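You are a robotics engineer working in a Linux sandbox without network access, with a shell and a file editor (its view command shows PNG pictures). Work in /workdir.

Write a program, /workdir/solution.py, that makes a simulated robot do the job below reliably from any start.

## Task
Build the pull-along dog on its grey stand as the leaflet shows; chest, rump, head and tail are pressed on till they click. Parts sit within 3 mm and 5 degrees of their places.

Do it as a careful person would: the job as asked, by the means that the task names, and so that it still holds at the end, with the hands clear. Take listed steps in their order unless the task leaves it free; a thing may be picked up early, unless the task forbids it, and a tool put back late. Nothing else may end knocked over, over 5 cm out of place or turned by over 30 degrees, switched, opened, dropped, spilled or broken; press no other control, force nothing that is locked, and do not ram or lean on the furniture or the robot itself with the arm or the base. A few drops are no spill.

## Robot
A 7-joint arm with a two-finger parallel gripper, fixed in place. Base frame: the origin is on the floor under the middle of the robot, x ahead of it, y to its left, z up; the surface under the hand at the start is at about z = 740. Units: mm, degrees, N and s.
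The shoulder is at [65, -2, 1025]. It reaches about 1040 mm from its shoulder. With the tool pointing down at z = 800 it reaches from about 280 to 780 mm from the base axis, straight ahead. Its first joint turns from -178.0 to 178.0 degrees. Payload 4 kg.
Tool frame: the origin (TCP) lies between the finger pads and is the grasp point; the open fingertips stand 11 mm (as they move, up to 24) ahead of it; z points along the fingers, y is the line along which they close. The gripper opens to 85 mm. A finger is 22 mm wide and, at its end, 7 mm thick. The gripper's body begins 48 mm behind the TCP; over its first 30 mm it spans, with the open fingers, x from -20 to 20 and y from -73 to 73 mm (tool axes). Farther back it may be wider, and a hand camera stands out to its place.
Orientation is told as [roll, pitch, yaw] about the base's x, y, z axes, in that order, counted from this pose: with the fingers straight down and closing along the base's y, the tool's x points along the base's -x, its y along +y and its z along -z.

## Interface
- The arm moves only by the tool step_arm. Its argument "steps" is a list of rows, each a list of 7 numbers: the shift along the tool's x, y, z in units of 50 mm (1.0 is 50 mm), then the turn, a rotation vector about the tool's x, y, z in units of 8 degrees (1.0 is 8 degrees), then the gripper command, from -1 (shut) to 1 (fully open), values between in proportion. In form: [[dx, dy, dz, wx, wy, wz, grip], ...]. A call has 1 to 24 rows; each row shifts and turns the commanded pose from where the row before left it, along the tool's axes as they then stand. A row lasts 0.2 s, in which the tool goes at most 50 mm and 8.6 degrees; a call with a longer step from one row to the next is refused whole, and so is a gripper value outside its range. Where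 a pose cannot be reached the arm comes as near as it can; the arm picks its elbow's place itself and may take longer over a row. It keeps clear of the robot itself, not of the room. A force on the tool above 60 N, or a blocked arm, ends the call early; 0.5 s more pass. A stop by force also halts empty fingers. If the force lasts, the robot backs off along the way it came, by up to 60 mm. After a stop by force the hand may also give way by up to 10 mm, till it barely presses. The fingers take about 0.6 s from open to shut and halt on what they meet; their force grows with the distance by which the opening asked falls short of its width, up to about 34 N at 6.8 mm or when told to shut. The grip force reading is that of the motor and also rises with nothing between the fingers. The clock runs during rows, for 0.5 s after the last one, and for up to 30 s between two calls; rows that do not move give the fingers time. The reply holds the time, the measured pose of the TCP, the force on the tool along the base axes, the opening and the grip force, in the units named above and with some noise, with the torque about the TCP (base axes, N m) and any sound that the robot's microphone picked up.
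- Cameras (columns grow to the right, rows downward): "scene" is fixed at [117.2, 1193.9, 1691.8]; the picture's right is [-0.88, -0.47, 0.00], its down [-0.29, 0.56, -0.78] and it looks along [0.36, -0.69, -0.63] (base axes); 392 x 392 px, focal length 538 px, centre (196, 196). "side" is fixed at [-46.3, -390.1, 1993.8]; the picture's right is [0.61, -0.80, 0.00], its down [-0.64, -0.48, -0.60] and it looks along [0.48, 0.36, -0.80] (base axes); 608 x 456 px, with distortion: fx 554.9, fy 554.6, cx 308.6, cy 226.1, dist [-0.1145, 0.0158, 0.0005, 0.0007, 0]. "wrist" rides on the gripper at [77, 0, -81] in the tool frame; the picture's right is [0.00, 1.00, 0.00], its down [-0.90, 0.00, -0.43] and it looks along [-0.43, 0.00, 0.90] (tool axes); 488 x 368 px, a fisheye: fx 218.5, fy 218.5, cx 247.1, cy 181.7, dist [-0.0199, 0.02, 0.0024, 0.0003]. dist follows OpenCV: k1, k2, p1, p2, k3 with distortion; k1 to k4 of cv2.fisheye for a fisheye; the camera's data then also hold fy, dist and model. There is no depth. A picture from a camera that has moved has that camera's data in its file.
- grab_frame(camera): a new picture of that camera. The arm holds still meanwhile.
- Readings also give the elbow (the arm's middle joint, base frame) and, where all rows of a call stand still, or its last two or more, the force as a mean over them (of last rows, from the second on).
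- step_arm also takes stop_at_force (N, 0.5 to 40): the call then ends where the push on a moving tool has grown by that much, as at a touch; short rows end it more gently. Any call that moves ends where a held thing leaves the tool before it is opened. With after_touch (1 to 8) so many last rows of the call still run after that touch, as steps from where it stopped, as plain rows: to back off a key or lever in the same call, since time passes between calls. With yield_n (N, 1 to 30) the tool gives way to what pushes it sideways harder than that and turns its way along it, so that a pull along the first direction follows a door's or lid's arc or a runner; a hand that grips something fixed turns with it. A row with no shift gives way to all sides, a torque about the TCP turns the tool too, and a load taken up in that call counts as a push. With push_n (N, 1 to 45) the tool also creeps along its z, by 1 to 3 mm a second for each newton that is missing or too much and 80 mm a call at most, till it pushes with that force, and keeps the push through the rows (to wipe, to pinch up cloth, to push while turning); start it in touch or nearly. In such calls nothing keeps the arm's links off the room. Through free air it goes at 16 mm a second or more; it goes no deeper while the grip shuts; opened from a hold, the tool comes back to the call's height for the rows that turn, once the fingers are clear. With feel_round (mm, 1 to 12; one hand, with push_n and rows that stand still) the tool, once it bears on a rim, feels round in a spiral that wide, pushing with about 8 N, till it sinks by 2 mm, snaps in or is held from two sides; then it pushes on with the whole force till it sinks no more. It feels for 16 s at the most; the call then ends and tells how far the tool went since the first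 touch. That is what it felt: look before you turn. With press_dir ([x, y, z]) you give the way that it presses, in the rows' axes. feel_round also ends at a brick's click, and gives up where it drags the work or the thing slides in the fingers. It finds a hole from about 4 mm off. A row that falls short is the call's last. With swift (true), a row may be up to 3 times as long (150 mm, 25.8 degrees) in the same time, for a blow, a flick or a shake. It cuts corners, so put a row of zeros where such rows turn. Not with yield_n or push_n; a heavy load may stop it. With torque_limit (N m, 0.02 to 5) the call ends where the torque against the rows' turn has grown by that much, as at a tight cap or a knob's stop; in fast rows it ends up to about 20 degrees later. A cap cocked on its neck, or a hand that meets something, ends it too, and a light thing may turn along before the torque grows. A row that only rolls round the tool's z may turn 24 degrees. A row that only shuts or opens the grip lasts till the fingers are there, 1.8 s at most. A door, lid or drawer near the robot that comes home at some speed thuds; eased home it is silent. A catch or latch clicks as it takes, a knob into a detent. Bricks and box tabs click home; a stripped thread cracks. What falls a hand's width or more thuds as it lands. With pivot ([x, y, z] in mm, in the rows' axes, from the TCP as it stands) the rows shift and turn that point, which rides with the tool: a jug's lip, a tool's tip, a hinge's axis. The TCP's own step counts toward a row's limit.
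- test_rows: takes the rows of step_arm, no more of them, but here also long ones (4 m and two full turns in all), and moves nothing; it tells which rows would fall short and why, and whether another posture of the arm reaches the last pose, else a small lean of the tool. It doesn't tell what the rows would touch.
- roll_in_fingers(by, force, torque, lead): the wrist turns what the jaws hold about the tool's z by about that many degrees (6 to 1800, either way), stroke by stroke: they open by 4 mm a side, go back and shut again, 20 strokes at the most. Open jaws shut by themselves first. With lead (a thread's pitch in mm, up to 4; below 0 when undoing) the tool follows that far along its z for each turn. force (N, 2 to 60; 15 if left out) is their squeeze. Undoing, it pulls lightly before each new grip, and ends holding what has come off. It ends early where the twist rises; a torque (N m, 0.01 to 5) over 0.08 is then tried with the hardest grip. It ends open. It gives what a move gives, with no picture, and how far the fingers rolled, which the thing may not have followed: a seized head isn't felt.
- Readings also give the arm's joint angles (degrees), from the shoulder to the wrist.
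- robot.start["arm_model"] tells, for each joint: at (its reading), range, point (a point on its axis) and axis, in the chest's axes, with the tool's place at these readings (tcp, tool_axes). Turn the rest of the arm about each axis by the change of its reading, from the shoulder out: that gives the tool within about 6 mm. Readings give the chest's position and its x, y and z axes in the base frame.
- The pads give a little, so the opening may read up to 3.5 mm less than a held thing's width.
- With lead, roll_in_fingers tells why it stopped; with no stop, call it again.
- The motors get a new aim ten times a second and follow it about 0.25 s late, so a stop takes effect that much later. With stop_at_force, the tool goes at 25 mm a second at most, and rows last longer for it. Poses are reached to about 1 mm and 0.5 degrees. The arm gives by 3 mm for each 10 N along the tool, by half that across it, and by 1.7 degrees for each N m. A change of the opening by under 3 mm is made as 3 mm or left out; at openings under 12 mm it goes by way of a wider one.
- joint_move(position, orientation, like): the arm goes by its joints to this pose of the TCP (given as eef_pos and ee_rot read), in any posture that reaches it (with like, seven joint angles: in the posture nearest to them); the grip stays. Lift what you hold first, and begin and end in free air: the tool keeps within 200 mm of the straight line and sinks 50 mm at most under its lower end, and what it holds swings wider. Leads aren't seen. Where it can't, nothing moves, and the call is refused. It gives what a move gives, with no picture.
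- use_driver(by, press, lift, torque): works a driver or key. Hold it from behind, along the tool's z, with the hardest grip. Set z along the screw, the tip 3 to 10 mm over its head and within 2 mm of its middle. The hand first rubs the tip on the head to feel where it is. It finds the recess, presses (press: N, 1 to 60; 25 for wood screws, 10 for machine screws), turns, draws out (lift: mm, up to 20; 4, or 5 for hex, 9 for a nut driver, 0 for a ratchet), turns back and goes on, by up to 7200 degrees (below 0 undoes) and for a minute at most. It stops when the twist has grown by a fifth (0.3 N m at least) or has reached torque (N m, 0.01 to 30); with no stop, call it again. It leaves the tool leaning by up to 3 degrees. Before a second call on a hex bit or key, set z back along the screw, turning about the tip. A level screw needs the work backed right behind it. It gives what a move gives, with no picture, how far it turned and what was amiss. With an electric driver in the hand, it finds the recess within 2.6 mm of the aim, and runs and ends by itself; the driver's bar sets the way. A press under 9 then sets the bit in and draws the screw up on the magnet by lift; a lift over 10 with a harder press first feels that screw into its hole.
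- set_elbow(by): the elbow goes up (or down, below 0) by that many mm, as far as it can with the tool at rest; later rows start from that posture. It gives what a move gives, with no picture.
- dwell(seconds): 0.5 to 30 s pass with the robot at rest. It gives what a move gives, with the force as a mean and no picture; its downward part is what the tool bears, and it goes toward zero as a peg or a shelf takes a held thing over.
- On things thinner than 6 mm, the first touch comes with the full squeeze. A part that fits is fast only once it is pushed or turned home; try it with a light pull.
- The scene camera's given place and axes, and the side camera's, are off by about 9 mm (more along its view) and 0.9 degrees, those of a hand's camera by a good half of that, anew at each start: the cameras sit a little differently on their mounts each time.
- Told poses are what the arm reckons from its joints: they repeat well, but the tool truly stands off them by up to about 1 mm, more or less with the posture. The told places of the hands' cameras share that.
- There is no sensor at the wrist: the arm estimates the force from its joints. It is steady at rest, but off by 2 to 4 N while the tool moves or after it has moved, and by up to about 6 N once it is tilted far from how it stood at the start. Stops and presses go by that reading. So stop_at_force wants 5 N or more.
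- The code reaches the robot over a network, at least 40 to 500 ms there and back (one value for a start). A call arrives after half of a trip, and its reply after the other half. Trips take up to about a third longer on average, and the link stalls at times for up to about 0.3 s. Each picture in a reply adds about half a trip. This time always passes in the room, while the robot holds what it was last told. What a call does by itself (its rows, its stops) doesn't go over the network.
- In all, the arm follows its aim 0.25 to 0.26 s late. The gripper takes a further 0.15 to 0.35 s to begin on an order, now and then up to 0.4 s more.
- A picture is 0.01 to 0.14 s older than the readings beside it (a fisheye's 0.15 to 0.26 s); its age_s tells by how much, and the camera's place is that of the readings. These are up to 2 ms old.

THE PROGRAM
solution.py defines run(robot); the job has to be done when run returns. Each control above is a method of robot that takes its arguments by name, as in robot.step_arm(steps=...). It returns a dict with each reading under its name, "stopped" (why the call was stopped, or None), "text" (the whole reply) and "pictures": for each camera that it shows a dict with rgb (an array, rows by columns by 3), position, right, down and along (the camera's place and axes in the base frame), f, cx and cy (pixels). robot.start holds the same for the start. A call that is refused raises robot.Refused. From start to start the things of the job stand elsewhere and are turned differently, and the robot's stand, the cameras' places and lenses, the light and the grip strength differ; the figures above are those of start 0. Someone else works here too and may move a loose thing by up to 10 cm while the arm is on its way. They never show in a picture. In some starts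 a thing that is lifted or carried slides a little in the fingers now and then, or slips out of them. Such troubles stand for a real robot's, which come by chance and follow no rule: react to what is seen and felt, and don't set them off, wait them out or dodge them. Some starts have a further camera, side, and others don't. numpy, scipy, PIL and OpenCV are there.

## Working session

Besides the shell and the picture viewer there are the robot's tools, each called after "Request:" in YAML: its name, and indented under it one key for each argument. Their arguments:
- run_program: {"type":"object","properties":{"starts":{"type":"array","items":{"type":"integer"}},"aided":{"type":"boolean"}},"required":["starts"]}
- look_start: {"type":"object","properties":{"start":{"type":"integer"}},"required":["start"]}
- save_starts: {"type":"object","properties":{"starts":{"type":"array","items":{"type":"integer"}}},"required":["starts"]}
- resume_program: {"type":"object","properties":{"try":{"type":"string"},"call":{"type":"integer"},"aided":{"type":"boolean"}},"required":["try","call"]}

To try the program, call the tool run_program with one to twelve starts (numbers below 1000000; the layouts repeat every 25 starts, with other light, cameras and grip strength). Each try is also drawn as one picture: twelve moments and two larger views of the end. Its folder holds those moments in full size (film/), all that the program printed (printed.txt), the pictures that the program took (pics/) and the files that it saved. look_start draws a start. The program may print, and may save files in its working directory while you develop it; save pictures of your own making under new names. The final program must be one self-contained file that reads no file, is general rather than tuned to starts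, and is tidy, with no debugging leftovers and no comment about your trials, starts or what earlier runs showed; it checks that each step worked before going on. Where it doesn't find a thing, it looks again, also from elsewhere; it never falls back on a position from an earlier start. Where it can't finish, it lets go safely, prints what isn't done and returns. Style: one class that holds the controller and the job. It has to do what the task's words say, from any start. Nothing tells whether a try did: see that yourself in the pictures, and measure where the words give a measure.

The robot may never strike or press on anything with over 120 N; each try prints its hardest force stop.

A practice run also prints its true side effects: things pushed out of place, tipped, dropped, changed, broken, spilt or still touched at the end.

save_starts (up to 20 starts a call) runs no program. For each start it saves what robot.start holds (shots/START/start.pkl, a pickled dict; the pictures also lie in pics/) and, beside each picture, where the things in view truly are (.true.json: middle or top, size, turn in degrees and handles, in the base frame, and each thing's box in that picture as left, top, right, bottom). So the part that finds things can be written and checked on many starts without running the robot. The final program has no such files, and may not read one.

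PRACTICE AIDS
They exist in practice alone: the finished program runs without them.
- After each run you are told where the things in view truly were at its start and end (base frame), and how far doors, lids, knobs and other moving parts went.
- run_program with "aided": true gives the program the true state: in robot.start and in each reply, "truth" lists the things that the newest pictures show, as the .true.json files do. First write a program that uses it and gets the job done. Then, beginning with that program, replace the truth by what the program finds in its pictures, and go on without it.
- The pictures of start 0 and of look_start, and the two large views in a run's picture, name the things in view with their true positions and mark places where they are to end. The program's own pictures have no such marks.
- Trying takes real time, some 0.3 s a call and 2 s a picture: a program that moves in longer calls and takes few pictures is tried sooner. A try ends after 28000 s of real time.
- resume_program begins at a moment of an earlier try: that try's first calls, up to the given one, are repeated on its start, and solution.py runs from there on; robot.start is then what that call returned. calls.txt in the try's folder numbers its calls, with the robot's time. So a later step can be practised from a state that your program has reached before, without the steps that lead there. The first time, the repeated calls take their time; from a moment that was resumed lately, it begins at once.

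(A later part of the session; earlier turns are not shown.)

```bash
cd /workdir; cat src/f_find.py src/g_plan.py
```

```text
    # ------------------------------------------------------------ finding things

    def blobs(self, views, colour, least):
        """Patches of a colour that nothing known accounts for: (view, ray), the largest first."""
        found = []
        for view in views:
            camera = self.camera(view)
            patch = (view.shares[colour] * view.lit)[::2, ::2] > 0.5
            rays = view.rays[patch] @ camera[:3, :3].T
            met = self.trace(view, rays, self.items + [view.hand])[1]
            patch[patch] = ~np.isin(met, (colour, PAPER, BLACK, SHADE)) & self.on_table(camera[:3, 3], rays)
            patch = cv2.morphologyEx(patch.astype(np.uint8), cv2.MORPH_OPEN, np.ones((2, 2)))
            count, labels = cv2.connectedComponents(patch)
            for label in range(1, count):
                rays = view.rays[labels == label] @ camera[:3, :3].T
                ray = unit(rays.mean(0))
                cell = 2 * (TABLE_Z + 20 - camera[2, 3]) / ray[2] / view.lens["f"]
                if len(rays) * cell ** 2 > least:
                    found.append((len(rays), view, ray))
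        return [(view, ray) for _, view, ray in sorted(found, key=lambda blob: -blob[0])]

    def window(self, view, centre, half, count):
        """A square of rays round a place, with how much better each colour explains them than the known things do."""
        camera = self.camera(view)
        origin, toward = camera[:3, 3], unit(centre - camera[:3, 3])
        right = unit(np.cross(camera[:3, 1], toward))
        grid = np.linspace(-half, half, count)
        rays = unit(centre - origin + grid[:, None] * right + grid[:, None, None] * np.cross(toward, right))
        pixels = to_pixels(view.lens, rays @ camera[:3, :3])
        rays = rays.reshape(-1, 3)
        shares = np.array([sample(s, pixels).ravel() for s in view.shares])
        shares[PAPER] = 1 - shares[TABLE]
        shares[BLACK] = shares[SHADE]
        depth, met = self.trace(view, rays, self.items + [view.hand])
        gains = np.log((0.1 + shares) / (0.1 + shares[met, np.arange(len(met))]))
        gains *= (sample(view.lit, pixels).ravel() > 0.9) & self.on_table(origin, rays) & (met != BLACK)
        distance = np.linalg.norm(centre - origin)
        return SimpleNamespace(origin=origin, rays=rays, gains=gains, shares=shares, depth=depth, distance=distance,
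                               pixels=(2 * half / count / distance * view.lens["f"]) ** 2)

    @staticmethod
    def worth(item, windows):
        """How much better the windows are explained with the thing there, and the share of it that shows its colour."""
        back = inverse(item.pose)
        gain, shown, agreed = 0.0, 8.0, 8.0
        for w in windows:
            far, colour = cast(apply(back, w.origin), w.rays @ back[:3, :3].T, item.model)
            front = np.flatnonzero((far < w.depth) & w.gains.any(axis=0))
            gain += w.pixels * w.gains[colour[front], front].sum()
            shown += w.pixels * len(front)
            agreed += w.pixels * w.shares[colour[front], front].sum()
        return gain, agreed / shown

    def guesses(self, kind, view, ray, askew):
        """Things of this kind, in the ways it can lie, laid over the patch that the ray points at."""
        model, origin = MODELS[kind], self.camera(view)[:3, 3]
        corners = corners_of(model)
        middle, radius = (corners.min(0) + corners.max(0)) / 2, np.linalg.norm(np.ptp(corners, axis=0)) / 2
        centre = origin + ray * (TABLE_Z + 20 - origin[2]) / ray[2]
        if kind == "leaflet":
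            offsets = box(range(-120, 121, 40), range(-200, 201, 40), [0])
            return [thing(kind, resting(model, Z, centre + by, yaw)) for by in offsets for yaw in range(-20, 21, 10)]
        count, margin = 64, 14
        w = self.window(view, centre, radius * count / (count - 2 * margin), count)
        gains = np.where(w.depth < w.distance, np.maximum(w.gains, 0), w.gains).reshape(-1, count, count).astype(np.float32)
        grid = w.rays.reshape(count, count, 3)
        inner = grid[margin:-margin, margin:-margin]
        ups = ALL_WAYS if askew else PARTS[kind].rests if kind in PARTS else [Z]
        matches = []
        for up, yaw in itertools.product(ups, range(0, 360, 20 if askew else 15)):
            T = resting(model, up, centre, yaw)
            back = inverse(shifted(T, centre - apply(T, middle)))
            colours = cast(apply(back, origin), inner.reshape(-1, 3) @ back[:3, :3].T, model)[1].reshape(inner.shape[:2])
            score = sum(cv2.matchTemplate(gains[c], np.float32(colours == c), cv2.TM_CCORR)
                        for c in np.unique(colours) if c != TABLE)
            i, j = np.add(np.unravel_index(np.argmax(score), score.shape), count // 2 - margin)
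            matches.append((score.max(), T, grid[i - 1, j - 1] + grid[i, j]))
        matches.sort(key=lambda match: -match[0])
        things = []
        for _, T, toward in matches[:60 if askew else 24]:
            for lift in (0, 7, 14, 21, 28, 35, 45) if askew else (0,):
                at = apply(T, middle)
                things.append(thing(kind, shifted(T, origin + toward * (at[2] + lift - origin[2]) / toward[2] - at)))
                things[-1].askew = askew
        return things

    def identify(self, views, guesses, rivals=()):
        """Fits the likeliest guesses, and the rivals, to the views and gives the best, if it is good enough."""
        middles = np.array([middle_of(item) for item in guesses + list(rivals)])
        centre = np.median(middles, axis=0)
        size = max(np.linalg.norm(np.ptp(corners_of(item.model), axis=0)) for item in guesses + list(rivals))
        half = size / 2 + 15 + np.median(np.linalg.norm(middles - centre, axis=1))
        views = sorted([view for view in views if size > 400 or self.shows(view, centre)],
                       key=lambda view: np.linalg.norm(self.camera(view)[:3, 3] - centre))[:3]
        windows = [self.window(view, centre, half, 90) for view in views]
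        chosen = list(rivals)
        for item in sorted(guesses, key=lambda item: -self.worth(item, windows)[0]):
            if len(chosen) < 7 and not any(same_pose(item, other, 12, 25) for other in chosen):
                chosen.append(item)
        best, most = None, 0.0
        for item in chosen:
            edges = self.fit(views, [([item], FREE if item.askew else LYING)], (4 + size / 30, 2 + size / 50, 2.5, 1.5))[0]
            gain, agreed = self.worth(item, windows)
            space = min([space_between(item.model, item.pose, other.model, other.pose) for other in self.items
                         if not other.held and (item.kind, other.kind) != ("tail", "block")] + [25])
            score = gain * (2 + edges) * np.exp(min(space + 2, 0) / 10)
            if agreed > 0.42 and edges > 0.25 and score > most:
                best, most, item.edges, item.agreed = item, score, edges, agreed
        return best

    def shows(self, view, point):
        """Whether a point lies in the picture, clear of the fingers."""
        camera = self.camera(view)
        pixel = to_pixels(view.lens, apply(inverse(camera), point))
        return (sample(view.lit, pixel[None, None])[0, 0] > 0.9
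                and np.isinf(self.trace(view, unit(point - camera[:3, 3])[None], [view.hand])[0][0]))

    def missing(self):
        return [kind for kind, count in COUNTS.items() if sum(item.kind == kind for item in self.items) < count]

    def search(self, views, askew=False):
        """Looks in the views for whatever is missing."""
        for colour in (GREY, PAPER, ORANGE, RED, BLUE, WOOD, BROWN):
            tried = []
            if colour == BROWN and "tail" in self.missing() and (block := self.find("block")):
                item = self.identify(views, [thing("tail", block.pose @ pose((50 * s, 0, 50))) for s in BOTH])
                self.items += [item] if item else []
            while kinds := [kind for kind in self.missing() if MAIN_COLOUR[kind] == colour]:
                fresh = [(view, ray) for view, ray in self.blobs(views, colour, LEAST_PATCH[colour])
                         if not any(view is seen and angle(ray, before) < 2 for seen, before in tried)]
                if not fresh or len(tried) > 10:
                    break
                tried.append(fresh[0])
                item = self.identify(views, [g for kind in kinds for g in self.guesses(kind, *fresh[0], askew)])
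                if item is not None:
                    self.items.append(item)

    def loose(self, kind=None):
        return [item for item in self.items
                if item.kind in PARTS and kind in (None, item.kind) and not item.built and not item.held]

    def reidentify(self, views, part, askew=False):
        """Finds a part anew where it was thought to be; it stays the same thing if it lies much as before."""
        self.forget(part)
        middle = middle_of(part)
        view = min(views, key=lambda view: np.linalg.norm(self.camera(view)[:3, 3] - middle))
        ray = unit(middle - self.camera(view)[:3, 3])
        guesses = self.guesses(part.kind, view, ray, False) + (self.guesses(part.kind, view, ray, True) if askew else [])
        found = self.identify(views, guesses, [part])
        self.items += [found] if found else []
        return found

    def inspect(self, part):
        """Looks at a part from all sides, allowing for any way that it may lie or lean."""
        views = self.look_round(middle_of(part), 170)
        found = self.reidentify(views, part, askew=True) if views else part
        if found is not None:
            found.views = views
        return found

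    def review(self, views, known=None):
        """Checks the loose things against new views. Tells whether any had left its place."""
        moved = []
        for item in [item for item in self.loose() + [self.find("block")] if item not in (None, known)]:
            middle = middle_of(item)
            near = [view for view in views
                    if self.shows(view, middle) and np.linalg.norm(self.camera(view)[:3, 3] - middle) < 520]
            self.forget(item)
            size = np.linalg.norm(np.ptp(corners_of(item.model), axis=0))
            if self.worth(item, [self.window(view, middle, size / 2, 40) for view in near])[1] < LEAST_AGREED[item.kind]:
                moved.append(item)
            else:
                self.items.append(item)
        self.search(views)
        return bool(moved)

    def survey(self, radius=600.0, side=90):
        """Looks over the whole table from above."""
        self.set_gap(OPEN)
        views = []
        for azimuth in sorted((38, 17, -4, -25, -46), reverse=self.tool[1, 3] > 0):
            self.travel(upright_tool(radius * heading(azimuth) + 1020 * Z, azimuth + side))
            views.append(self.look())
        if self.find("stand") is None:
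            self.fit(views, [], (20, 14, 8, 4, 2), mount=MOUNT * (1, 1, 1, 0.01, 0.01, 0.01))
        self.review(views)
        return views

    def explore(self):
        """Looks for what is missing from one side after another."""
        for radius, side in ((600, 90), (560, 270), (480, 180)):
            views, known = self.survey(radius, side), list(self.items)
            self.search(views, askew=True)
            for item in self.loose():
                if item not in known:
                    self.inspect(item)
            if not set(self.missing()) & set(PARTS):
                break

    def look_round(self, point, distance, yaws=(90, 180, 270)):
        """Close views of a point from several sides."""
        self.set_gap(OPEN)
        azimuth, views = bearing(point), []
        lean = pose(turn=np.clip((np.hypot(*point[:2]) - 640) / 6, 0, 45) * heading(azimuth - 90))
        for yaw in sorted(yaws, reverse=self.joints[6] > 0):
            for further, tilt in itertools.product((0, 60), (-15, 0, 20)):
                tool = lean @ upright_tool((0, 0, 0), azimuth + yaw) @ pose(turn=tilt * Y)
                tool = shifted(tool, point - apply(tool, CAMERA_PLACE + (distance + further) * CAMERA_AXIS))
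                if postures(tool[None])[1][0] < 8 and self.space_at(tool, OPEN) > 20:
                    self.travel(tool)
                    views.append(self.look())
                    break
        return views

    def calibrate(self, views):
        """Fits the stand, and the camera's seat on its mount, to views from all sides."""
        stand = self.find("stand")
        views = views + self.look_round(middle_of(stand), 220)
        if self.fit(views, [([stand], LYING * (1, 1, 0.3, 0.2, 0.2, 1))], (8, 5, 3, 2, 1.5, 1.5), mount=MOUNT)[0] < 0.5:
            self.forget(stand)
            raise RuntimeError("the stand was not seen well")
        if stand.pose[1, 0] < 0:
            stand.pose = stand.pose @ pose(turn=180 * Z)  # the dog faces the robot's left
        stand.built = True
        for item in self.items:
            if item is not stand:
                self.fit(views, [([item], LYING / 2)], (3, 2))
        return views[-3:]

    # ------------------------------------------------------------ choosing grasps

    def free_spots(self, part):
        """Two roomy places on the table, in easy reach and not far from the part."""
        stand = self.find("stand")
        here = middle_of(part) if not part.held else self.tool[:3, 3]
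        spots = np.array([r * heading(a) for r in range(400, 660, 25) for a in range(-56, 57, 3)])
        spots = spots[(spots[:, 0] > stand.pose[0, 3] - 270) & (np.abs(spots[:, 1] - stand.pose[1, 3]) < 520)]
        room = np.full(len(spots), np.linalg.norm(np.ptp(corners_of(part.model), axis=0)) / 2 + 90)
        for item in self.items:
            if item is not part:
                apart = cKDTree(apply(item.pose, probes_of(item.model))[:, :2]).query(spots[:, :2])[0]
                room = np.minimum(room, apart - (35 if item is stand else 0))
        merit = room - 0.06 * np.linalg.norm((spots - here)[:, :2], axis=1) - 0.1 * np.abs(np.hypot(*spots.T[:2]) - 510)
        first = spots[np.argmax(merit)]
        return first, spots[np.argmax(merit - 99 * (np.linalg.norm(spots - first, axis=1) < 130))]

    def placings(self, part):
        """The poses in which a part can be let go on the table, and those in which it then comes to rest."""
        let_go = [(resting(part.model, up, spot, yaw), then) for spot in self.free_spots(part)
                  for up, then in PARTS[part.kind].placings for yaw in range(0, 360, 20)]
        return [T for T, _ in let_go], [tipped(part.model, T, then) for T, then in let_go]

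    @staticmethod
    def grasp_costs(kind, poses, care):
        """What each grasp costs with the part at each pose; `care` weighs a poor grip and a tilted hand."""
        grasps, widths, costs = grasps_of(kind)
        tools = np.reshape(poses, (-1, 1, 4, 4)) @ grasps
        x, y, z, height = np.moveaxis(tools[..., 2, :], -1, 0)
        tilt = np.degrees(np.arccos(np.clip(-z, -1, 1)))
        tips = height + z * tip_ahead(widths) - 9 * np.abs(x) - (widths / 2 + 11) * np.abs(y)
        likely = (tilt < 63) & (tips > TABLE_Z + 1.2)
        likely[likely] = (tools[likely, 2, :3] @ corners_of(WRIST).T).min(1) + height[likely] > TABLE_Z + 5
        total = np.full(tilt.shape, np.inf)
        total[likely] = postures(tools[likely])[1] + care * (tilt[likely] / 22) ** 2
        return total + care * costs

    def crowding(self, tool, width, part):
        """What it costs to take or leave a part with the hand there: inf where the hand has no room."""
        back, up = tool @ pose(-BACK_OFF * Z), shifted(tool, 40 * Z)
        space = 8.0
        for T, gap in ((tool, width), (tool, width + 8), (tool @ pose(-20 * Z), width + 8),
                       (shifted(tool, 20 * Z), width), (up, width), (back, OPEN)):
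            space = min(space, self.space_at(T, min(gap, OPEN), [part]) - (6 if T is back else 0))
            if space < 1:
                return np.inf
        return (8 - space) ** 2 / 8 + postures(np.array([back, up]))[1].max() / 2

    def plan(self, part, goals=None):
        """The next grasp for a part, on its way to one of the goals or else to a free spot; None if there is none.

        The cheapest chain of grasps and placings is checked for room, link by link, till one holds.
        """
        grasps, widths, _ = grasps_of(part.kind)
        let_go, rests = self.placings(part)
        count = len(rests)
        poses = [rests + [part.pose], let_go + list(goals or [])]  # where it is taken, and where it is left
        taking = self.grasp_costs(part.kind, poses[0], 1) + 3 * self.setbacks * self.chance.random(len(grasps))
        leaving = self.grasp_costs(part.kind, let_go, 1)
        leaving += [[angle(a[2, :3], b[2, :3]) / 4] for a, b in zip(let_go, rests)]
        if goals:
            leaving = np.vstack([leaving, self.grasp_costs(part.kind, goals, 4)])
        costs, checked, known = (taking, leaving), set(), {}
        for _ in range(1500):
            after = np.r_[np.full(count, np.inf if goals else 0.0), np.zeros(len(leaving) - count)]
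            onward = (leaving + after[:, None]).min(0)
            for _ in range(4 if goals else 0):
                after[:count] = REGRASP + (taking[:count] + onward).min(1)
                onward = (leaving + after[:, None]).min(0)
            if np.isinf(taking[count] + onward).all():
                break
            chain, at = [], count
            while not chain or goals and at < count:
                grasp = np.argmin(taking[at] + onward)
                chain += [(0, at, grasp), (1, at := np.argmin(leaving[:, grasp] + after), grasp)]
            if checked.issuperset(chain):
                _, at, grasp = chain[1]
                return SimpleNamespace(grasp=grasps[grasp], width=widths[grasp], target=poses[1][at],
                                       rest=rests[at] if at < count else None, last=len(chain) == 2)
            for side, at, grasp in set(chain) - checked:
                tool = poses[side][at] @ grasps[grasp]
                key = (tool.round(1) + 0.0).tobytes()
                known[key] = known[key] if key in known else self.crowding(tool, widths[grasp], part)
                costs[side][at, grasp] += known[key]
                checked.add((side, at, grasp))
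        return None

    def goal_of(self, number):
        """Where the part of a step belongs, on the dog as far as it is built."""
        _, host, place = STEPS[number]
        built = next((item for item in self.items if item.kind == host and item.built), None)
        return (built.pose if built else self.goal_of([kind for kind, _, _ in STEPS].index(host))) @ place

    def in_the_way(self, number):
        """A loose part that lies where this or a later step goes, or that such a step would shut in."""
        kinds, known = [kind for kind, _, _ in STEPS], self.items
        for item in self.loose():
            toward = (middle_of(item) - self.goal_of(0)[:3, 3]) * (1, 1, 0)
            if np.linalg.norm(toward) > 220:
                continue
            own = max(n for n, kind in enumerate(kinds) if kind == item.kind)
            ghosts = [thing(kinds[n], self.goal_of(n)) for n in range(number, own)]
            if any(space_between(g.model, g.pose, item.model, item.pose) < 6 for g in ghosts):
                return item
            self.items = [other for other in known if other is item or other not in self.loose()]
            self.items += [thing(g.kind, shifted(g.pose, 6 * unit(toward))) for g in ghosts]
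            shut_in = ghosts and self.plan(item) is None
            self.items = known
            if shut_in:
                return item
        return None

    def blocker(self, part, goals):
        """The loose part that most likely keeps the hand from a part or from its goal."""
        def apart(item):
            return min(cKDTree(apply(T, probes_of(part.model))).query(apply(item.pose, probes_of(item.model)))[0].min()
                       for T in (part.pose, goals[0]))

        near = sorted([item for item in self.loose() if item is not part and apart(item) < 90], key=apart)
        for item in near:
            self.forget(item)
            step = self.plan(part, goals)
            self.items.append(item)
            if step is not None and self.plan(item) is not None:
                return item
        return next((item for item in near if self.plan(item) is not None), None)
```

```bash
cd /workdir; cat src/h_job.py dev/wrap.py dev/off.py dev/tplan.py dev/tchain.py dev/show.py
```

```text
    # ------------------------------------------------------------ handling parts

    def take(self, part, grasp, width):
        """Grips a part, from just behind its grasp, and lifts it."""
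        tool = part.pose @ grasp
        gaps = [min(width + extra, OPEN) for extra in (24, 16, 12)]
        self.set_gap(next((gap for gap in gaps if self.space_at(tool, gap, [part]) > 4), min(width + 8, OPEN)))
        self.move(tool @ pose(-38 * Z))
        self.follow([tool], 10, stop_at_force=10)
        if self.stopped:
            raise RuntimeError(f"the hand met something on its way to the {part.kind}")
        self.set_gap(0)
        if not width - 5 < self.gap < width + 3:
            raise RuntimeError(f"the {part.kind} is not rightly between the fingers")
        part.pose = inverse(self.tool) @ part.pose
        part.held, part.askew, part.width, part.views, self.load = True, False, self.gap, [], part
        self.move(within_reach(shifted(self.tool, 40 * Z)) if postures(shifted(self.tool, 40 * Z)[None])[1][0] > 9
                  else shifted(self.tool, 40 * Z), stride=15)
        self.measure_load()

    def release(self):
        """Opens the fingers a little and draws them back."""
        if self.load is not None:
            self.load.pose, self.load.held = self.tool @ self.load.pose, False
        self.load = None
        self.set_gap(min(self.gap + 9, OPEN))
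        self.move(self.tool @ pose(-BACK_OFF * Z), stride=20)
        self.set_gap(OPEN)

    def fit_dog(self, views):
        """Fits the chassis and what is clicked onto it, which has a little play on the stand."""
        rigid = [item for item in self.items if item.built and (item.kind == "chassis" or item.clicked)]
        rigid = rigid or [self.find("stand")]
        base, before = rigid[0], rigid[0].pose
        self.fit(views, [(rigid, SETTLED)])
        level = resting(base.model, Z, middle_of(base), bearing(base.pose[:3, 0]), before[2, 3])
        for item in rigid[1:] + [base]:
            item.pose = level @ inverse(base.pose) @ item.pose

    def measure_load(self, at_dog=False):
        """Measures how the part sits in the fingers, and where the dog is, in one picture."""
        part, view = self.load, self.look()
        self.check_load()
        if at_dog:
            self.fit_dog([view])
        before = part.pose
        edges = self.fit([view], [([part], HELD)])[0]
        self.note("held", (part.pose - before)[:3, 3], turn_of(part.pose @ inverse(before)), round(edges, 2))
        return edges

    def put_down(self, target):
        part = self.load
        self.travel(shifted(target @ inverse(part.pose), 30 * Z))
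        self.measure_load()
        aim = target @ inverse(part.pose)
        self.move(shifted(aim, 10 * Z))
        self.follow([shifted(aim, -0.5 * Z)], 5, stop_at_force=6)
        self.release()
        part.pose = target

    def choose(self, kind):
        """The loose part of a kind that lies nearest to the stand."""
        if not self.loose(kind):
            self.explore()
        if not self.loose(kind):
            raise RuntimeError(f"the {kind} was not found")
        return min(self.loose(kind), key=lambda item: np.linalg.norm(middle_of(item) - self.goal_of(0)[:3, 3]))

    def fetch(self, part, goals=None):
        """Takes a part in a grasp that suits one of the goals, or a free spot, and gives that pose.

        On the way the part is regrasped, and others are cleared away, as needed.
        """
        for _ in range(12):
            part = part if part in self.items else self.choose(part.kind)
            step = self.plan(part, goals or self.resting_poses(part))
            if step is None:
                other = goals and self.blocker(part, goals)
                if not other:
                    self.inspect(part)
                    raise RuntimeError(f"there is no grasp for the {part.kind}")
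                self.put_down(self.fetch(other))
                continue
            grasp, width, target, final = step
            self.set_gap(OPEN)
            self.travel(part.pose @ grasp @ pose(-BACK_OFF * Z))
            before, view = thing(part.kind, part.pose), self.look()
            found = self.reidentify([view] + part.views, part)
            if found is not None and found.edges < 0.55 and not part.views:
                part = self.inspect(found) or part
            elif not self.review([view], found) and found is part and same_pose(part, before, 6, 8):
                self.take(part, grasp, width)
                if final:
                    return target
                self.put_down(target)
            else:
                part = found or part
        raise RuntimeError(f"the {part.kind} could not be brought into a fitting grasp")

    def press(self, force, **options):
        self.send([np.zeros(6)] * 5, push_n=force, press_dir=(-self.tool[2, :3]).tolist(), **options)

    def insert(self, number, spin):
        """Lines the held part up over its place, feels for the opening and pushes the part in."""
        part, facts = self.load, PARTS[self.load.kind]
        hover = (facts.entry + 6) * Z

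        def aim():
            return self.goal_of(number) @ spin @ inverse(part.pose)

        def proud():
            self.note("proud", (self.tool @ part.pose - self.goal_of(number) @ spin)[:3, 3])
            return (self.tool @ part.pose - self.goal_of(number) @ spin)[2, 3]

        self.travel(shifted(aim(), hover + 12 * Z))
        self.clicked = False
        for _ in range(3):
            for _ in range(4):
                self.measure_load(at_dog=True)
                off = inverse(self.tool) @ shifted(aim(), hover)
                if np.linalg.norm(off[:3, 3]) < 1.5 and np.linalg.norm(turn_of(off)) < 1.5:
                    break
                self.move(shifted(aim(), hover))
            self.follow([shifted(aim(), -1.5 * Z)], 4, stop_at_force=7)
            if proud() > 3:
                self.press(10, feel_round=4)
            for force in (18, 30, 45) if facts.press_at else ():
                if not self.clicked and proud() < facts.entry - 3:
                    self.press(force)
            self.measure_load()
            if self.clicked or proud() < (facts.entry - 3 if facts.press_at else 3):
                return self.release()
            self.move(shifted(self.tool, (facts.entry + 8 - proud()) * Z), stride=8)
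        raise RuntimeError(f"the {part.kind} did not go in")

    def press_home(self, part):
        """Presses a part that is in its place, but has not clicked, with the shut fingertips."""
        tips = apply(part.pose, PARTS[part.kind].press_at)
        tools = [upright_tool(tips + tip_ahead(0) * Z, yaw) for yaw in range(0, 360, 30)]
        tool = min(tools, key=lambda T: postures(T[None])[1][0] - self.space_at(T, 0, [part]))
        self.set_gap(0)
        self.travel(shifted(tool, 25 * Z))
        self.follow([shifted(tool, -5 * Z)], 4, stop_at_force=8)
        for force in (30, 45):
            if not self.clicked:
                self.press(force)
        for depth in (15, 17.5):
            if not self.clicked:
                self.follow([shifted(self.tool, -depth * Z)], 2)
        self.move(shifted(tool, 50 * Z))
        self.set_gap(OPEN)

    def misfit(self, part, views):
        """How far a part is from where it is thought to be, in mm or degrees; inf if it is not seen there."""
        trial = thing(part.kind, part.pose)
        self.forget(part)
        edges = self.fit(views, [([trial], FREE / 2)])[0]
        self.items.append(part)
        off = np.linalg.norm(middle_of(trial) - middle_of(part)), np.linalg.norm(turn_of(inverse(part.pose) @ trial.pose))
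        self.note("seat", middle_of(trial) - middle_of(part), turn_of(trial.pose @ inverse(part.pose)), round(edges, 2))
        return max(off[0], off[1] * 3 / 5) if edges > 0.4 else np.inf

    # ------------------------------------------------------------ the job

    def get_bearings(self):
        """Finds the stand and the parts."""
        if self.find("stand") is None or not self.find("stand").built:
            views = self.survey()
            if self.find("stand") is None:
                raise RuntimeError("the stand was not found")
            self.search(self.calibrate(views), askew=True)
        if self.missing():
            self.explore()

    def mount_part(self, number):
        """Does one step of the leaflet."""
        kind = STEPS[number][0]
        for _ in range(6):
            other = self.in_the_way(number)
            if other is None:
                break
            self.put_down(self.fetch(other))
        goal = self.goal_of(number)
        spin = inverse(goal) @ self.fetch(self.choose(kind), list(goal @ PARTS[kind].alike))
        part = self.load
        self.insert(number, spin)
        part.pose = self.goal_of(number) @ spin
        if not self.clicked and self.misfit(part, [self.look()]) > 5:
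            if self.misfit(part, self.look_round(middle_of(part), 190)) > 4:
                self.inspect(part)
                raise RuntimeError(f"the {kind} does not sit right")
        if PARTS[kind].press_at and not self.clicked:
            self.press_home(part)
            if not self.clicked:
                print(f"The {kind} is on, but no click was heard.")
        part.built, part.clicked = True, self.clicked

    def recover(self):
        """After a setback: sets down what is still held, and gets the hand clear."""
        if self.load is not None and self.gap < 3:
            self.forget(self.load)
            self.load = None
        if self.load is None:
            return self.release()
        part = self.load
        self.move(shifted(self.tool, 40 * Z), stride=15)
        poses = self.resting_poses(part)
        tools = np.array([T @ inverse(part.pose) for T in poses])
        costs = postures(tools)[1] + (angle(tools[:, :3, 2], -Z) / 22) ** 2
        for i in np.argsort(costs)[:40]:
            if np.isfinite(costs[i] + self.crowding(tools[i], self.gap, part)):
                return self.put_down(poses[i])
        raise RuntimeError(f"there is no place for the {part.kind}")

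    def persist(self, name, action, *arguments):
        """Tries something till it works, a few times at most. Tells whether it did."""
        for self.setbacks in range(7):
            try:
                if self.setbacks:
                    self.recover()
                action(*arguments)
                return True
            except (RuntimeError, self.robot.Refused) as trouble:
                print(f"{name}: {trouble}")
        return False

    def build(self):
        done = 0
        if self.persist("Looking round", self.get_bearings):
            while done < len(STEPS) and self.persist(f"The {STEPS[done][0]}", self.mount_part, done):
                done += 1
        self.persist("Leaving", self.straighten)
        if done < len(STEPS):
            print("Not done:", ", ".join(kind for kind, _, _ in STEPS[done:]))
        else:
            print("The dog is built.")


def run(robot):
    DogBuilder(robot).build()


# ---- development wrapper
import pickle, time, traceback, re
np.set_printoptions(precision=1, suppress=True, linewidth=200)
LOG = open('log.txt', 'w'); SHOTS = []
class Spy:
    def __init__(s, robot): s.r = robot; s.start = robot.start; s.Refused = robot.Refused; s.n = 0; s.t = 0; s.truth = None
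    def __getattr__(s, name):
        f = getattr(s.r, name)
        def call(**k):
            if BUILDER: flush(BUILDER[0])
            o = f(**k); s.n += 1; s.t = o.get('t', s.t); s.truth = o.get('truth', s.truth)
            opts = {a: (np.round(b, 2).tolist() if a == 'press_dir' else b) for a, b in k.items() if a not in ('steps', 'position', 'orientation', 'like', 'camera', 'seconds')}
            extra = [l for l in o['text'].split('\n') if not re.match(r'(t|eef_pos|ee_rot|force|ft_torque|finger_gap|gripper_force|joint angles|elbow|chest position|chest axes|mean force|joints allow a turn about the tool.s z of):', l) and l.strip()]
            if name != 'grab_frame' and (opts and list(opts) != ['stop_at_force'] or extra or VERBOSE):
                log(f"    {name}{len(k.get('steps', ''))} {opts} p={o['eef_pos']} F={o['force']} gap={o['finger_gap']} gf={o['gripper_force']}", ' | '.join(extra).replace('the force on the tool changed by as much as was asked; the commanded pose now lies on the row', 'TOUCH').replace("'s line, as far along as the tool got", '')[:400])
            return o
        return call
VERBOSE = False; PEND = []; BUILDER = []
def flush(s):
    while PEND:
        p = PEND.pop(); p['after'] = [(i.kind, i.pose.copy(), i.held, i.built, i.askew) for i in s.items]; pickle.dump(p, PK); PK.flush()
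def log(*a):
    print(f'[{SPY.n} {SPY.t:.0f}s]', *a, file=LOG, flush=True)
def brief(x):
    if isinstance(x, SimpleNamespace) and hasattr(x, 'kind'): return f"{x.kind}@{middle_of(x)}" + (f" e={x.edges:.2f} a={x.agreed:.2f}" if hasattr(x, 'edges') else '')
    if isinstance(x, np.ndarray) and x.shape == (4, 4): return f"T{x[:3,3].round().astype(int)}"
    if isinstance(x, (list, tuple)): return '[' + ' '.join(brief(y) for y in x[:4]) + ']' if len(x) < 5 else f'[{len(x)}]'
    if isinstance(x, SimpleNamespace): return 'v'
    if isinstance(x, float): return f'{x:.2f}'
    return str(x)
class Dev(DogBuilder):
    def note(s, *a): log('  ', *a)
    def look(s):
        v = DogBuilder.look(s)
        p = dict(v.lens); p['rgb'] = cv2.imencode('.png', p['rgb'])[1]
        p.update(tcp=s.tool[:3, 3], R=s.tool[:3, :3], gap=s.gap, truth=SPY.truth, call=SPY.n, mount=s.mount.copy(),
                 items=[(i.kind, i.pose.copy(), i.held, i.built, i.askew) for i in s.items])
        flush(s); PEND.append(p); SHOTS.append(0); log('   shot', len(SHOTS) - 1, 'q', s.joints.round().astype(int))
        return v
def traced(name, before):
    f = getattr(DogBuilder, name)
    def g(s, *a, **k):
        if before: log(name, *map(brief, a))
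        t = time.process_time(); r = f(s, *a, **k)
        if not before: log(' ', name, *map(brief, a), '->', brief(r), f'{time.process_time()-t:.1f}s')
        return r
    setattr(Dev, name, g)
for nm in 'survey calibrate mount_part take put_down insert explore recover inspect press_home'.split():
    if hasattr(DogBuilder, nm): traced(nm, True)
for nm in 'reidentify'.split(): traced(nm, False)
def _plan(s, part, goals):
    r = DogBuilder.plan(s, part, goals)
    if len(goals) < 30 or r is None: log('  plan', brief(part), 'NONE' if r is None else f"w{r[1]:.0f} tip{apply(r[0], (0, 0, tip_ahead(r[1]))).round().astype(int)} tilt {angle((part.pose @ r[0])[:3, 2], -Z):.0f}>{angle((r[2] @ r[0])[:3, 2], -Z):.0f} final={r[3]}")
    return r
Dev.plan = _plan
def _review(s, views, known=None):
    a = list(s.items); r = DogBuilder.review(s, views, known)
    if r or len(a) != len(s.items): log('  review gone', *[brief(i) for i in a if not any(i is j for j in s.items)], 'new', *[brief(i) for i in s.items if not any(i is j for j in a)][:3], 'missing', s.missing())
    return r
Dev.review = _review
_print = print
def print(*a, **k):
    _print(*a, **k)
    if 'file' not in k: log('PRINT', *a)
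def run(robot):
    global SPY, PK
    SPY = Spy(robot); PK = open('views.pkl', 'wb'); b = Dev(SPY); BUILDER.append(b)
    try: b.build()
    except Exception: log(traceback.format_exc()[-700:]); print(traceback.format_exc()[-200:])
    flush(b); log('mount', b.mount[:3, 3], turn_of(b.mount), 'cpu', time.process_time())
    log('items', *[brief(i).split(' e=')[0] for i in b.items])
import sys; sys.path.insert(0,'/workdir/dev')
import pickle, time
from cam import load, sheet, view as vview, cal9
import cam as CAM
exec(open('/workdir/src/a_head.py').read()+open('/workdir/src/b_models.py').read()+open('/workdir/src/b_parts.py').read()+open('/workdir/src/c_camera.py').read())
np.set_printoptions(precision=2,suppress=True,linewidth=160)
import os
exec(''.join(open('/workdir/src/'+f).read() for f in sorted(os.listdir('/workdir/src')) if f[0] in 'defgh'))
class V(DogBuilder):
    def __init__(s): s.items=[];s.mount=np.eye(4);s.load=None
    all=property(lambda s:s.items,lambda s,x:setattr(s,'items',x))
    def things(s): return s.items
def mk(v,c): return v.make_view(c,pose(c['tcp'],c['R']),c['gap'])
def overlay(v,view,items,width=None,n=400,res=False):
    c=dict(view.lens);cam=v.camera(view);c['position']=cam[:3,3];c['right'],c['down'],c['along']=cam[:3,:3].T
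    L=[v.outline(view,it,[o for o in v.things() if not any(o is i for i in items)]+list(items)+[view.hand]) for it in items]
    px=np.vstack([l.pixels for l in L])
    if not len(px): return np.zeros((n,n,3),np.uint8)
    m=(px.min(0)+px.max(0))/2;w=width or (px.max(0)-px.min(0)).max()+14;s=n/w
    M=np.array([[s,0,n/2-s*m[0]],[0,s,n/2-s*m[1]]])
    im=cv2.warpAffine((255*np.clip(view.image*0.8,0,1)**0.8).astype(np.uint8),M,(n,n),flags=cv2.INTER_CUBIC)
    for l in L:
        if not len(l.pixels): continue
        o,cl=v.find_edges(view,l,2.)
        for p,oo,k in zip(l.pixels,o,cl):
            q=M@np.r_[p,1];cv2.circle(im,(int(q[0]*16),int(q[1]*16)),18,(0,255,0) if abs(oo)<.5 and k>.3 else (255,0,255) if k<=.3 else (255,255,0) if oo>0 else (0,200,255),-1,cv2.LINE_AA,4)
    return im
def truth_pose(t):
    k={'toy chassis':'chassis','pair of toy wheels':'wheels','toy collar':'collar','toy ear':'ear','toy dog chest':'chest','spotted toy rump':'rump','toy dog head':'head','toy tail':'tail','peg block':'block'}.get(t['name'])
    if k is None: return None
    R=pose(turn=(t['yaw']+(0 if k=='wheels' else 180))*Z)
    if k=='chest': R=R@pose(turn=-90*X)
    if k=='ear': R=R@pose(turn=t['tilt']*X)
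    it=thing(k,R); it.pose=shifted(R,np.array(t['centre'])-middle_of(it)); return it


def over(n): return load(f'/workdir/runs/0{10 if n<112 else 11}_start{n}')
def truths(S):
    T={}
    for c in S:
        for t in c['truth']: T[t['name'],tuple(np.round(np.array(t['centre'])/1))]=t
    out=[]
    for t in T.values():
        if not any(o['name']==t['name'] and np.linalg.norm(np.subtract(o['centre'],t['centre']))<5 for o in out): out.append(t)
    return out
import os;os.environ['OMP_NUM_THREADS']=os.environ['OPENBLAS_NUM_THREADS']='1'
exec(open('/workdir/dev/off.py').read())
cal=pickle.load(open('/workdir/dev/cal2.pkl','rb'))
def one(n):
    v=V();v.setbacks=0;v.chance=np.random.default_rng(0);T=truths(over(n));v.tool=np.eye(4)
    v.items=[x for x in map(truth_pose,T) if x]+[thing('stand',cal[n][1])]
    for it in v.items:
        if it.kind=='wheels': it.pose=resting(it.model,Z,middle_of(it),bearing(it.pose[:3,0]))
        if it.kind=='ear' and middle_of(it)[2]>750: it.pose=resting(it.model,PARTS['ear'].rests[0],(450,400),0)
    lf=[x for x in T if 'leaf' in x['name']][0];it=thing('leaflet',pose(turn=(lf['yaw']+90)*Z));it.pose=shifted(it.pose,np.r_[lf['centre'][:2],872.5]-middle_of(it));v.items.append(it)
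    out=f'{n}';t=time.time()
    v.find('stand').built=True
    for num,(kind,host,place) in enumerate(STEPS):
        host=v.find(host);part=v.choose(kind);out+=f' | {kind[:4]}'
        for _ in range(4):
            b=v.in_the_way(num)
            if b is None: break
            s2=v.plan(b);out+=f' (clear {b.kind} {bool(s2)})'
            if s2: b.pose=s2.rest
            else: break
        for k in range(6):
            st=v.plan(part,list(host.pose@place@PARTS[kind].alike))
            if st is None:
                b=v.blocker(part,list(host.pose@place@PARTS[kind].alike));s2=b and v.plan(b)
                if s2: out+=f' (aside {b.kind})';b.pose=s2.rest;continue
                out+=f' NONE{b and b.kind}';part.pose=host.pose@place;break
            g,w,tg,fin=st.grasp,st.width,st.target,st.last;tl=lambda P:round(angle((P@g)[:3,2],-Z))
            out+=f' {w:.0f}:{tl(part.pose)}>{tl(tg)}';part.pose=tg if fin else st.rest
            if fin: break
        part.built=True
    return out+f' t={time.time()-t:.0f}'
if __name__=='__main__':
    import multiprocessing as mp
    ns=[int(a) for a in sys.argv[1:]] or range(100,124)
    with mp.Pool(2) as p:
        for o in p.imap(one,ns): print(o,flush=True)
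src=open('/workdir/dev/tplan.py').read().split("    out=f'{n}'")[0]+"    return v\n"
exec(src)
def job(a):
    num,iu=a;kind=STEPS[num][0];up=PARTS[kind].rests[iu];out=f'{kind} {up.round(1)}'
    for spot,yaw in (((440,-186),-53),((720,330),20),((700,-380),110)):
        v=one(109);v.find('stand').built=True
        for k in range(num):
            p=v.choose(STEPS[k][0]);p.pose=v.goal_of(k);p.built=True
        part=v.choose(kind);v.items=[i for i in v.items if i.built or i is part or i.kind=='leaflet']
        part.pose=resting(part.model,up,spot,yaw);out+=' |'
        for k in range(6):
            st=v.plan(part,list(v.goal_of(num)@PARTS[kind].alike))
            if st is None: out+=' NONE';break
            g,w,tg,fin=st.grasp,st.width,st.target,st.last;tl=lambda P:round(angle((P@g)[:3,2],-Z))
            out+=f' {w:.0f}:{tl(part.pose)}>{tl(tg)}'+('' if fin else 'xyz'[np.argmax(abs(tg[2,:3]))]+'-+'[int(tg[2,np.argmax(abs(tg[2,:3]))]>0)]);part.pose=tg if fin else st.rest
            if fin: break
    return out
import multiprocessing as mp
nums=[int(a) for a in sys.argv[1:]] or (0,1,3,4,5,6,8,9)
with mp.Pool(2) as p:
    for o in p.imap(job,[(n,i) for n in nums for i in range(len(PARTS[STEPS[n][0]].rests))]): print(o,flush=True)
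# python dev/show.py RUN shot[:kind[:width]] ...   -> dev/m.png ; outlines of the things as believed at the NEXT shot (or at this one with ^)
exec(open('/workdir/dev/off.py').read())
import glob
def shots(run):
    d=glob.glob(f'/workdir/runs/{run}*')[0];f=open(d+'/views.pkl','rb');S=[]
    while True:
        try: c=pickle.load(f)
        except EOFError: return S
        c['rgb']=cv2.imdecode(c['rgb'],1);S.append(c)
def state(c,after=False):
    v=V();v.mount=c['mount'].copy()
    for k,T,h,b,a in c['after' if after and 'after' in c else 'items']:
        it=thing(k,T.copy());it.held,it.built,it.askew=h,b,a;v.items.append(it)
        if h: v.load=it
    v.tool=pose(c['tcp'],c['R']);v.gap=c['gap']
    return v
def full(v,view,n=520,lines=True):
    im=cv2.resize(view.lens['rgb'],None,fx=n/368,fy=n/368,interpolation=cv2.INTER_CUBIC);s=n/368
    for it in v.items if lines else []:
        for p in v.outline(view,it,v.items+[view.hand]).pixels: cv2.circle(im,(int((p[0]+.5)*s*16-8),int((p[1]+.5)*s*16-8)),10,(0,255,0),-1,cv2.LINE_AA,4)
    return im
def tile(ims,cols,name='/workdir/dev/m.png'):
    h=max(i.shape[0] for i in ims);w=max(i.shape[1] for i in ims);cols=min(cols,len(ims));rows=-(-len(ims)//cols);o=np.zeros((h*rows,w*cols,3),np.uint8)
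    for k,i in enumerate(ims): o[k//cols*h:k//cols*h+i.shape[0],k%cols*w:k%cols*w+i.shape[1]]=i
    cv2.imwrite(name,o[...,::-1])
if __name__=='__main__':
    S=shots(sys.argv[1]);ims=[]
    for a in sys.argv[2:]:
        p=a.split(':');c=S[int(p[0].rstrip('^r'))];v=state(c,'^' not in p[0]);view=mk(v,c)
        if len(p)>1:
            its=[i for i in v.items if i.kind in p[1].split(',')]
            if p[1]=='held': its=[i for i in v.items if i.held]
            its=[min([i for i in its if i.kind==k],key=lambda i:np.linalg.norm(apply(v.placed(i,view),np.zeros(3))-c['tcp'])) for k in {i.kind for i in its}]
            im=overlay(v,view,its,float(p[2]) if len(p)>2 else None)
        else: im=full(v,view,400,'r' not in p[0])
        im=np.ascontiguousarray(im);cv2.putText(im,a,(4,14),0,.5,(255,255,0));ims.append(im)
    tile(ims,3 if len(ims)!=4 else 2)
```

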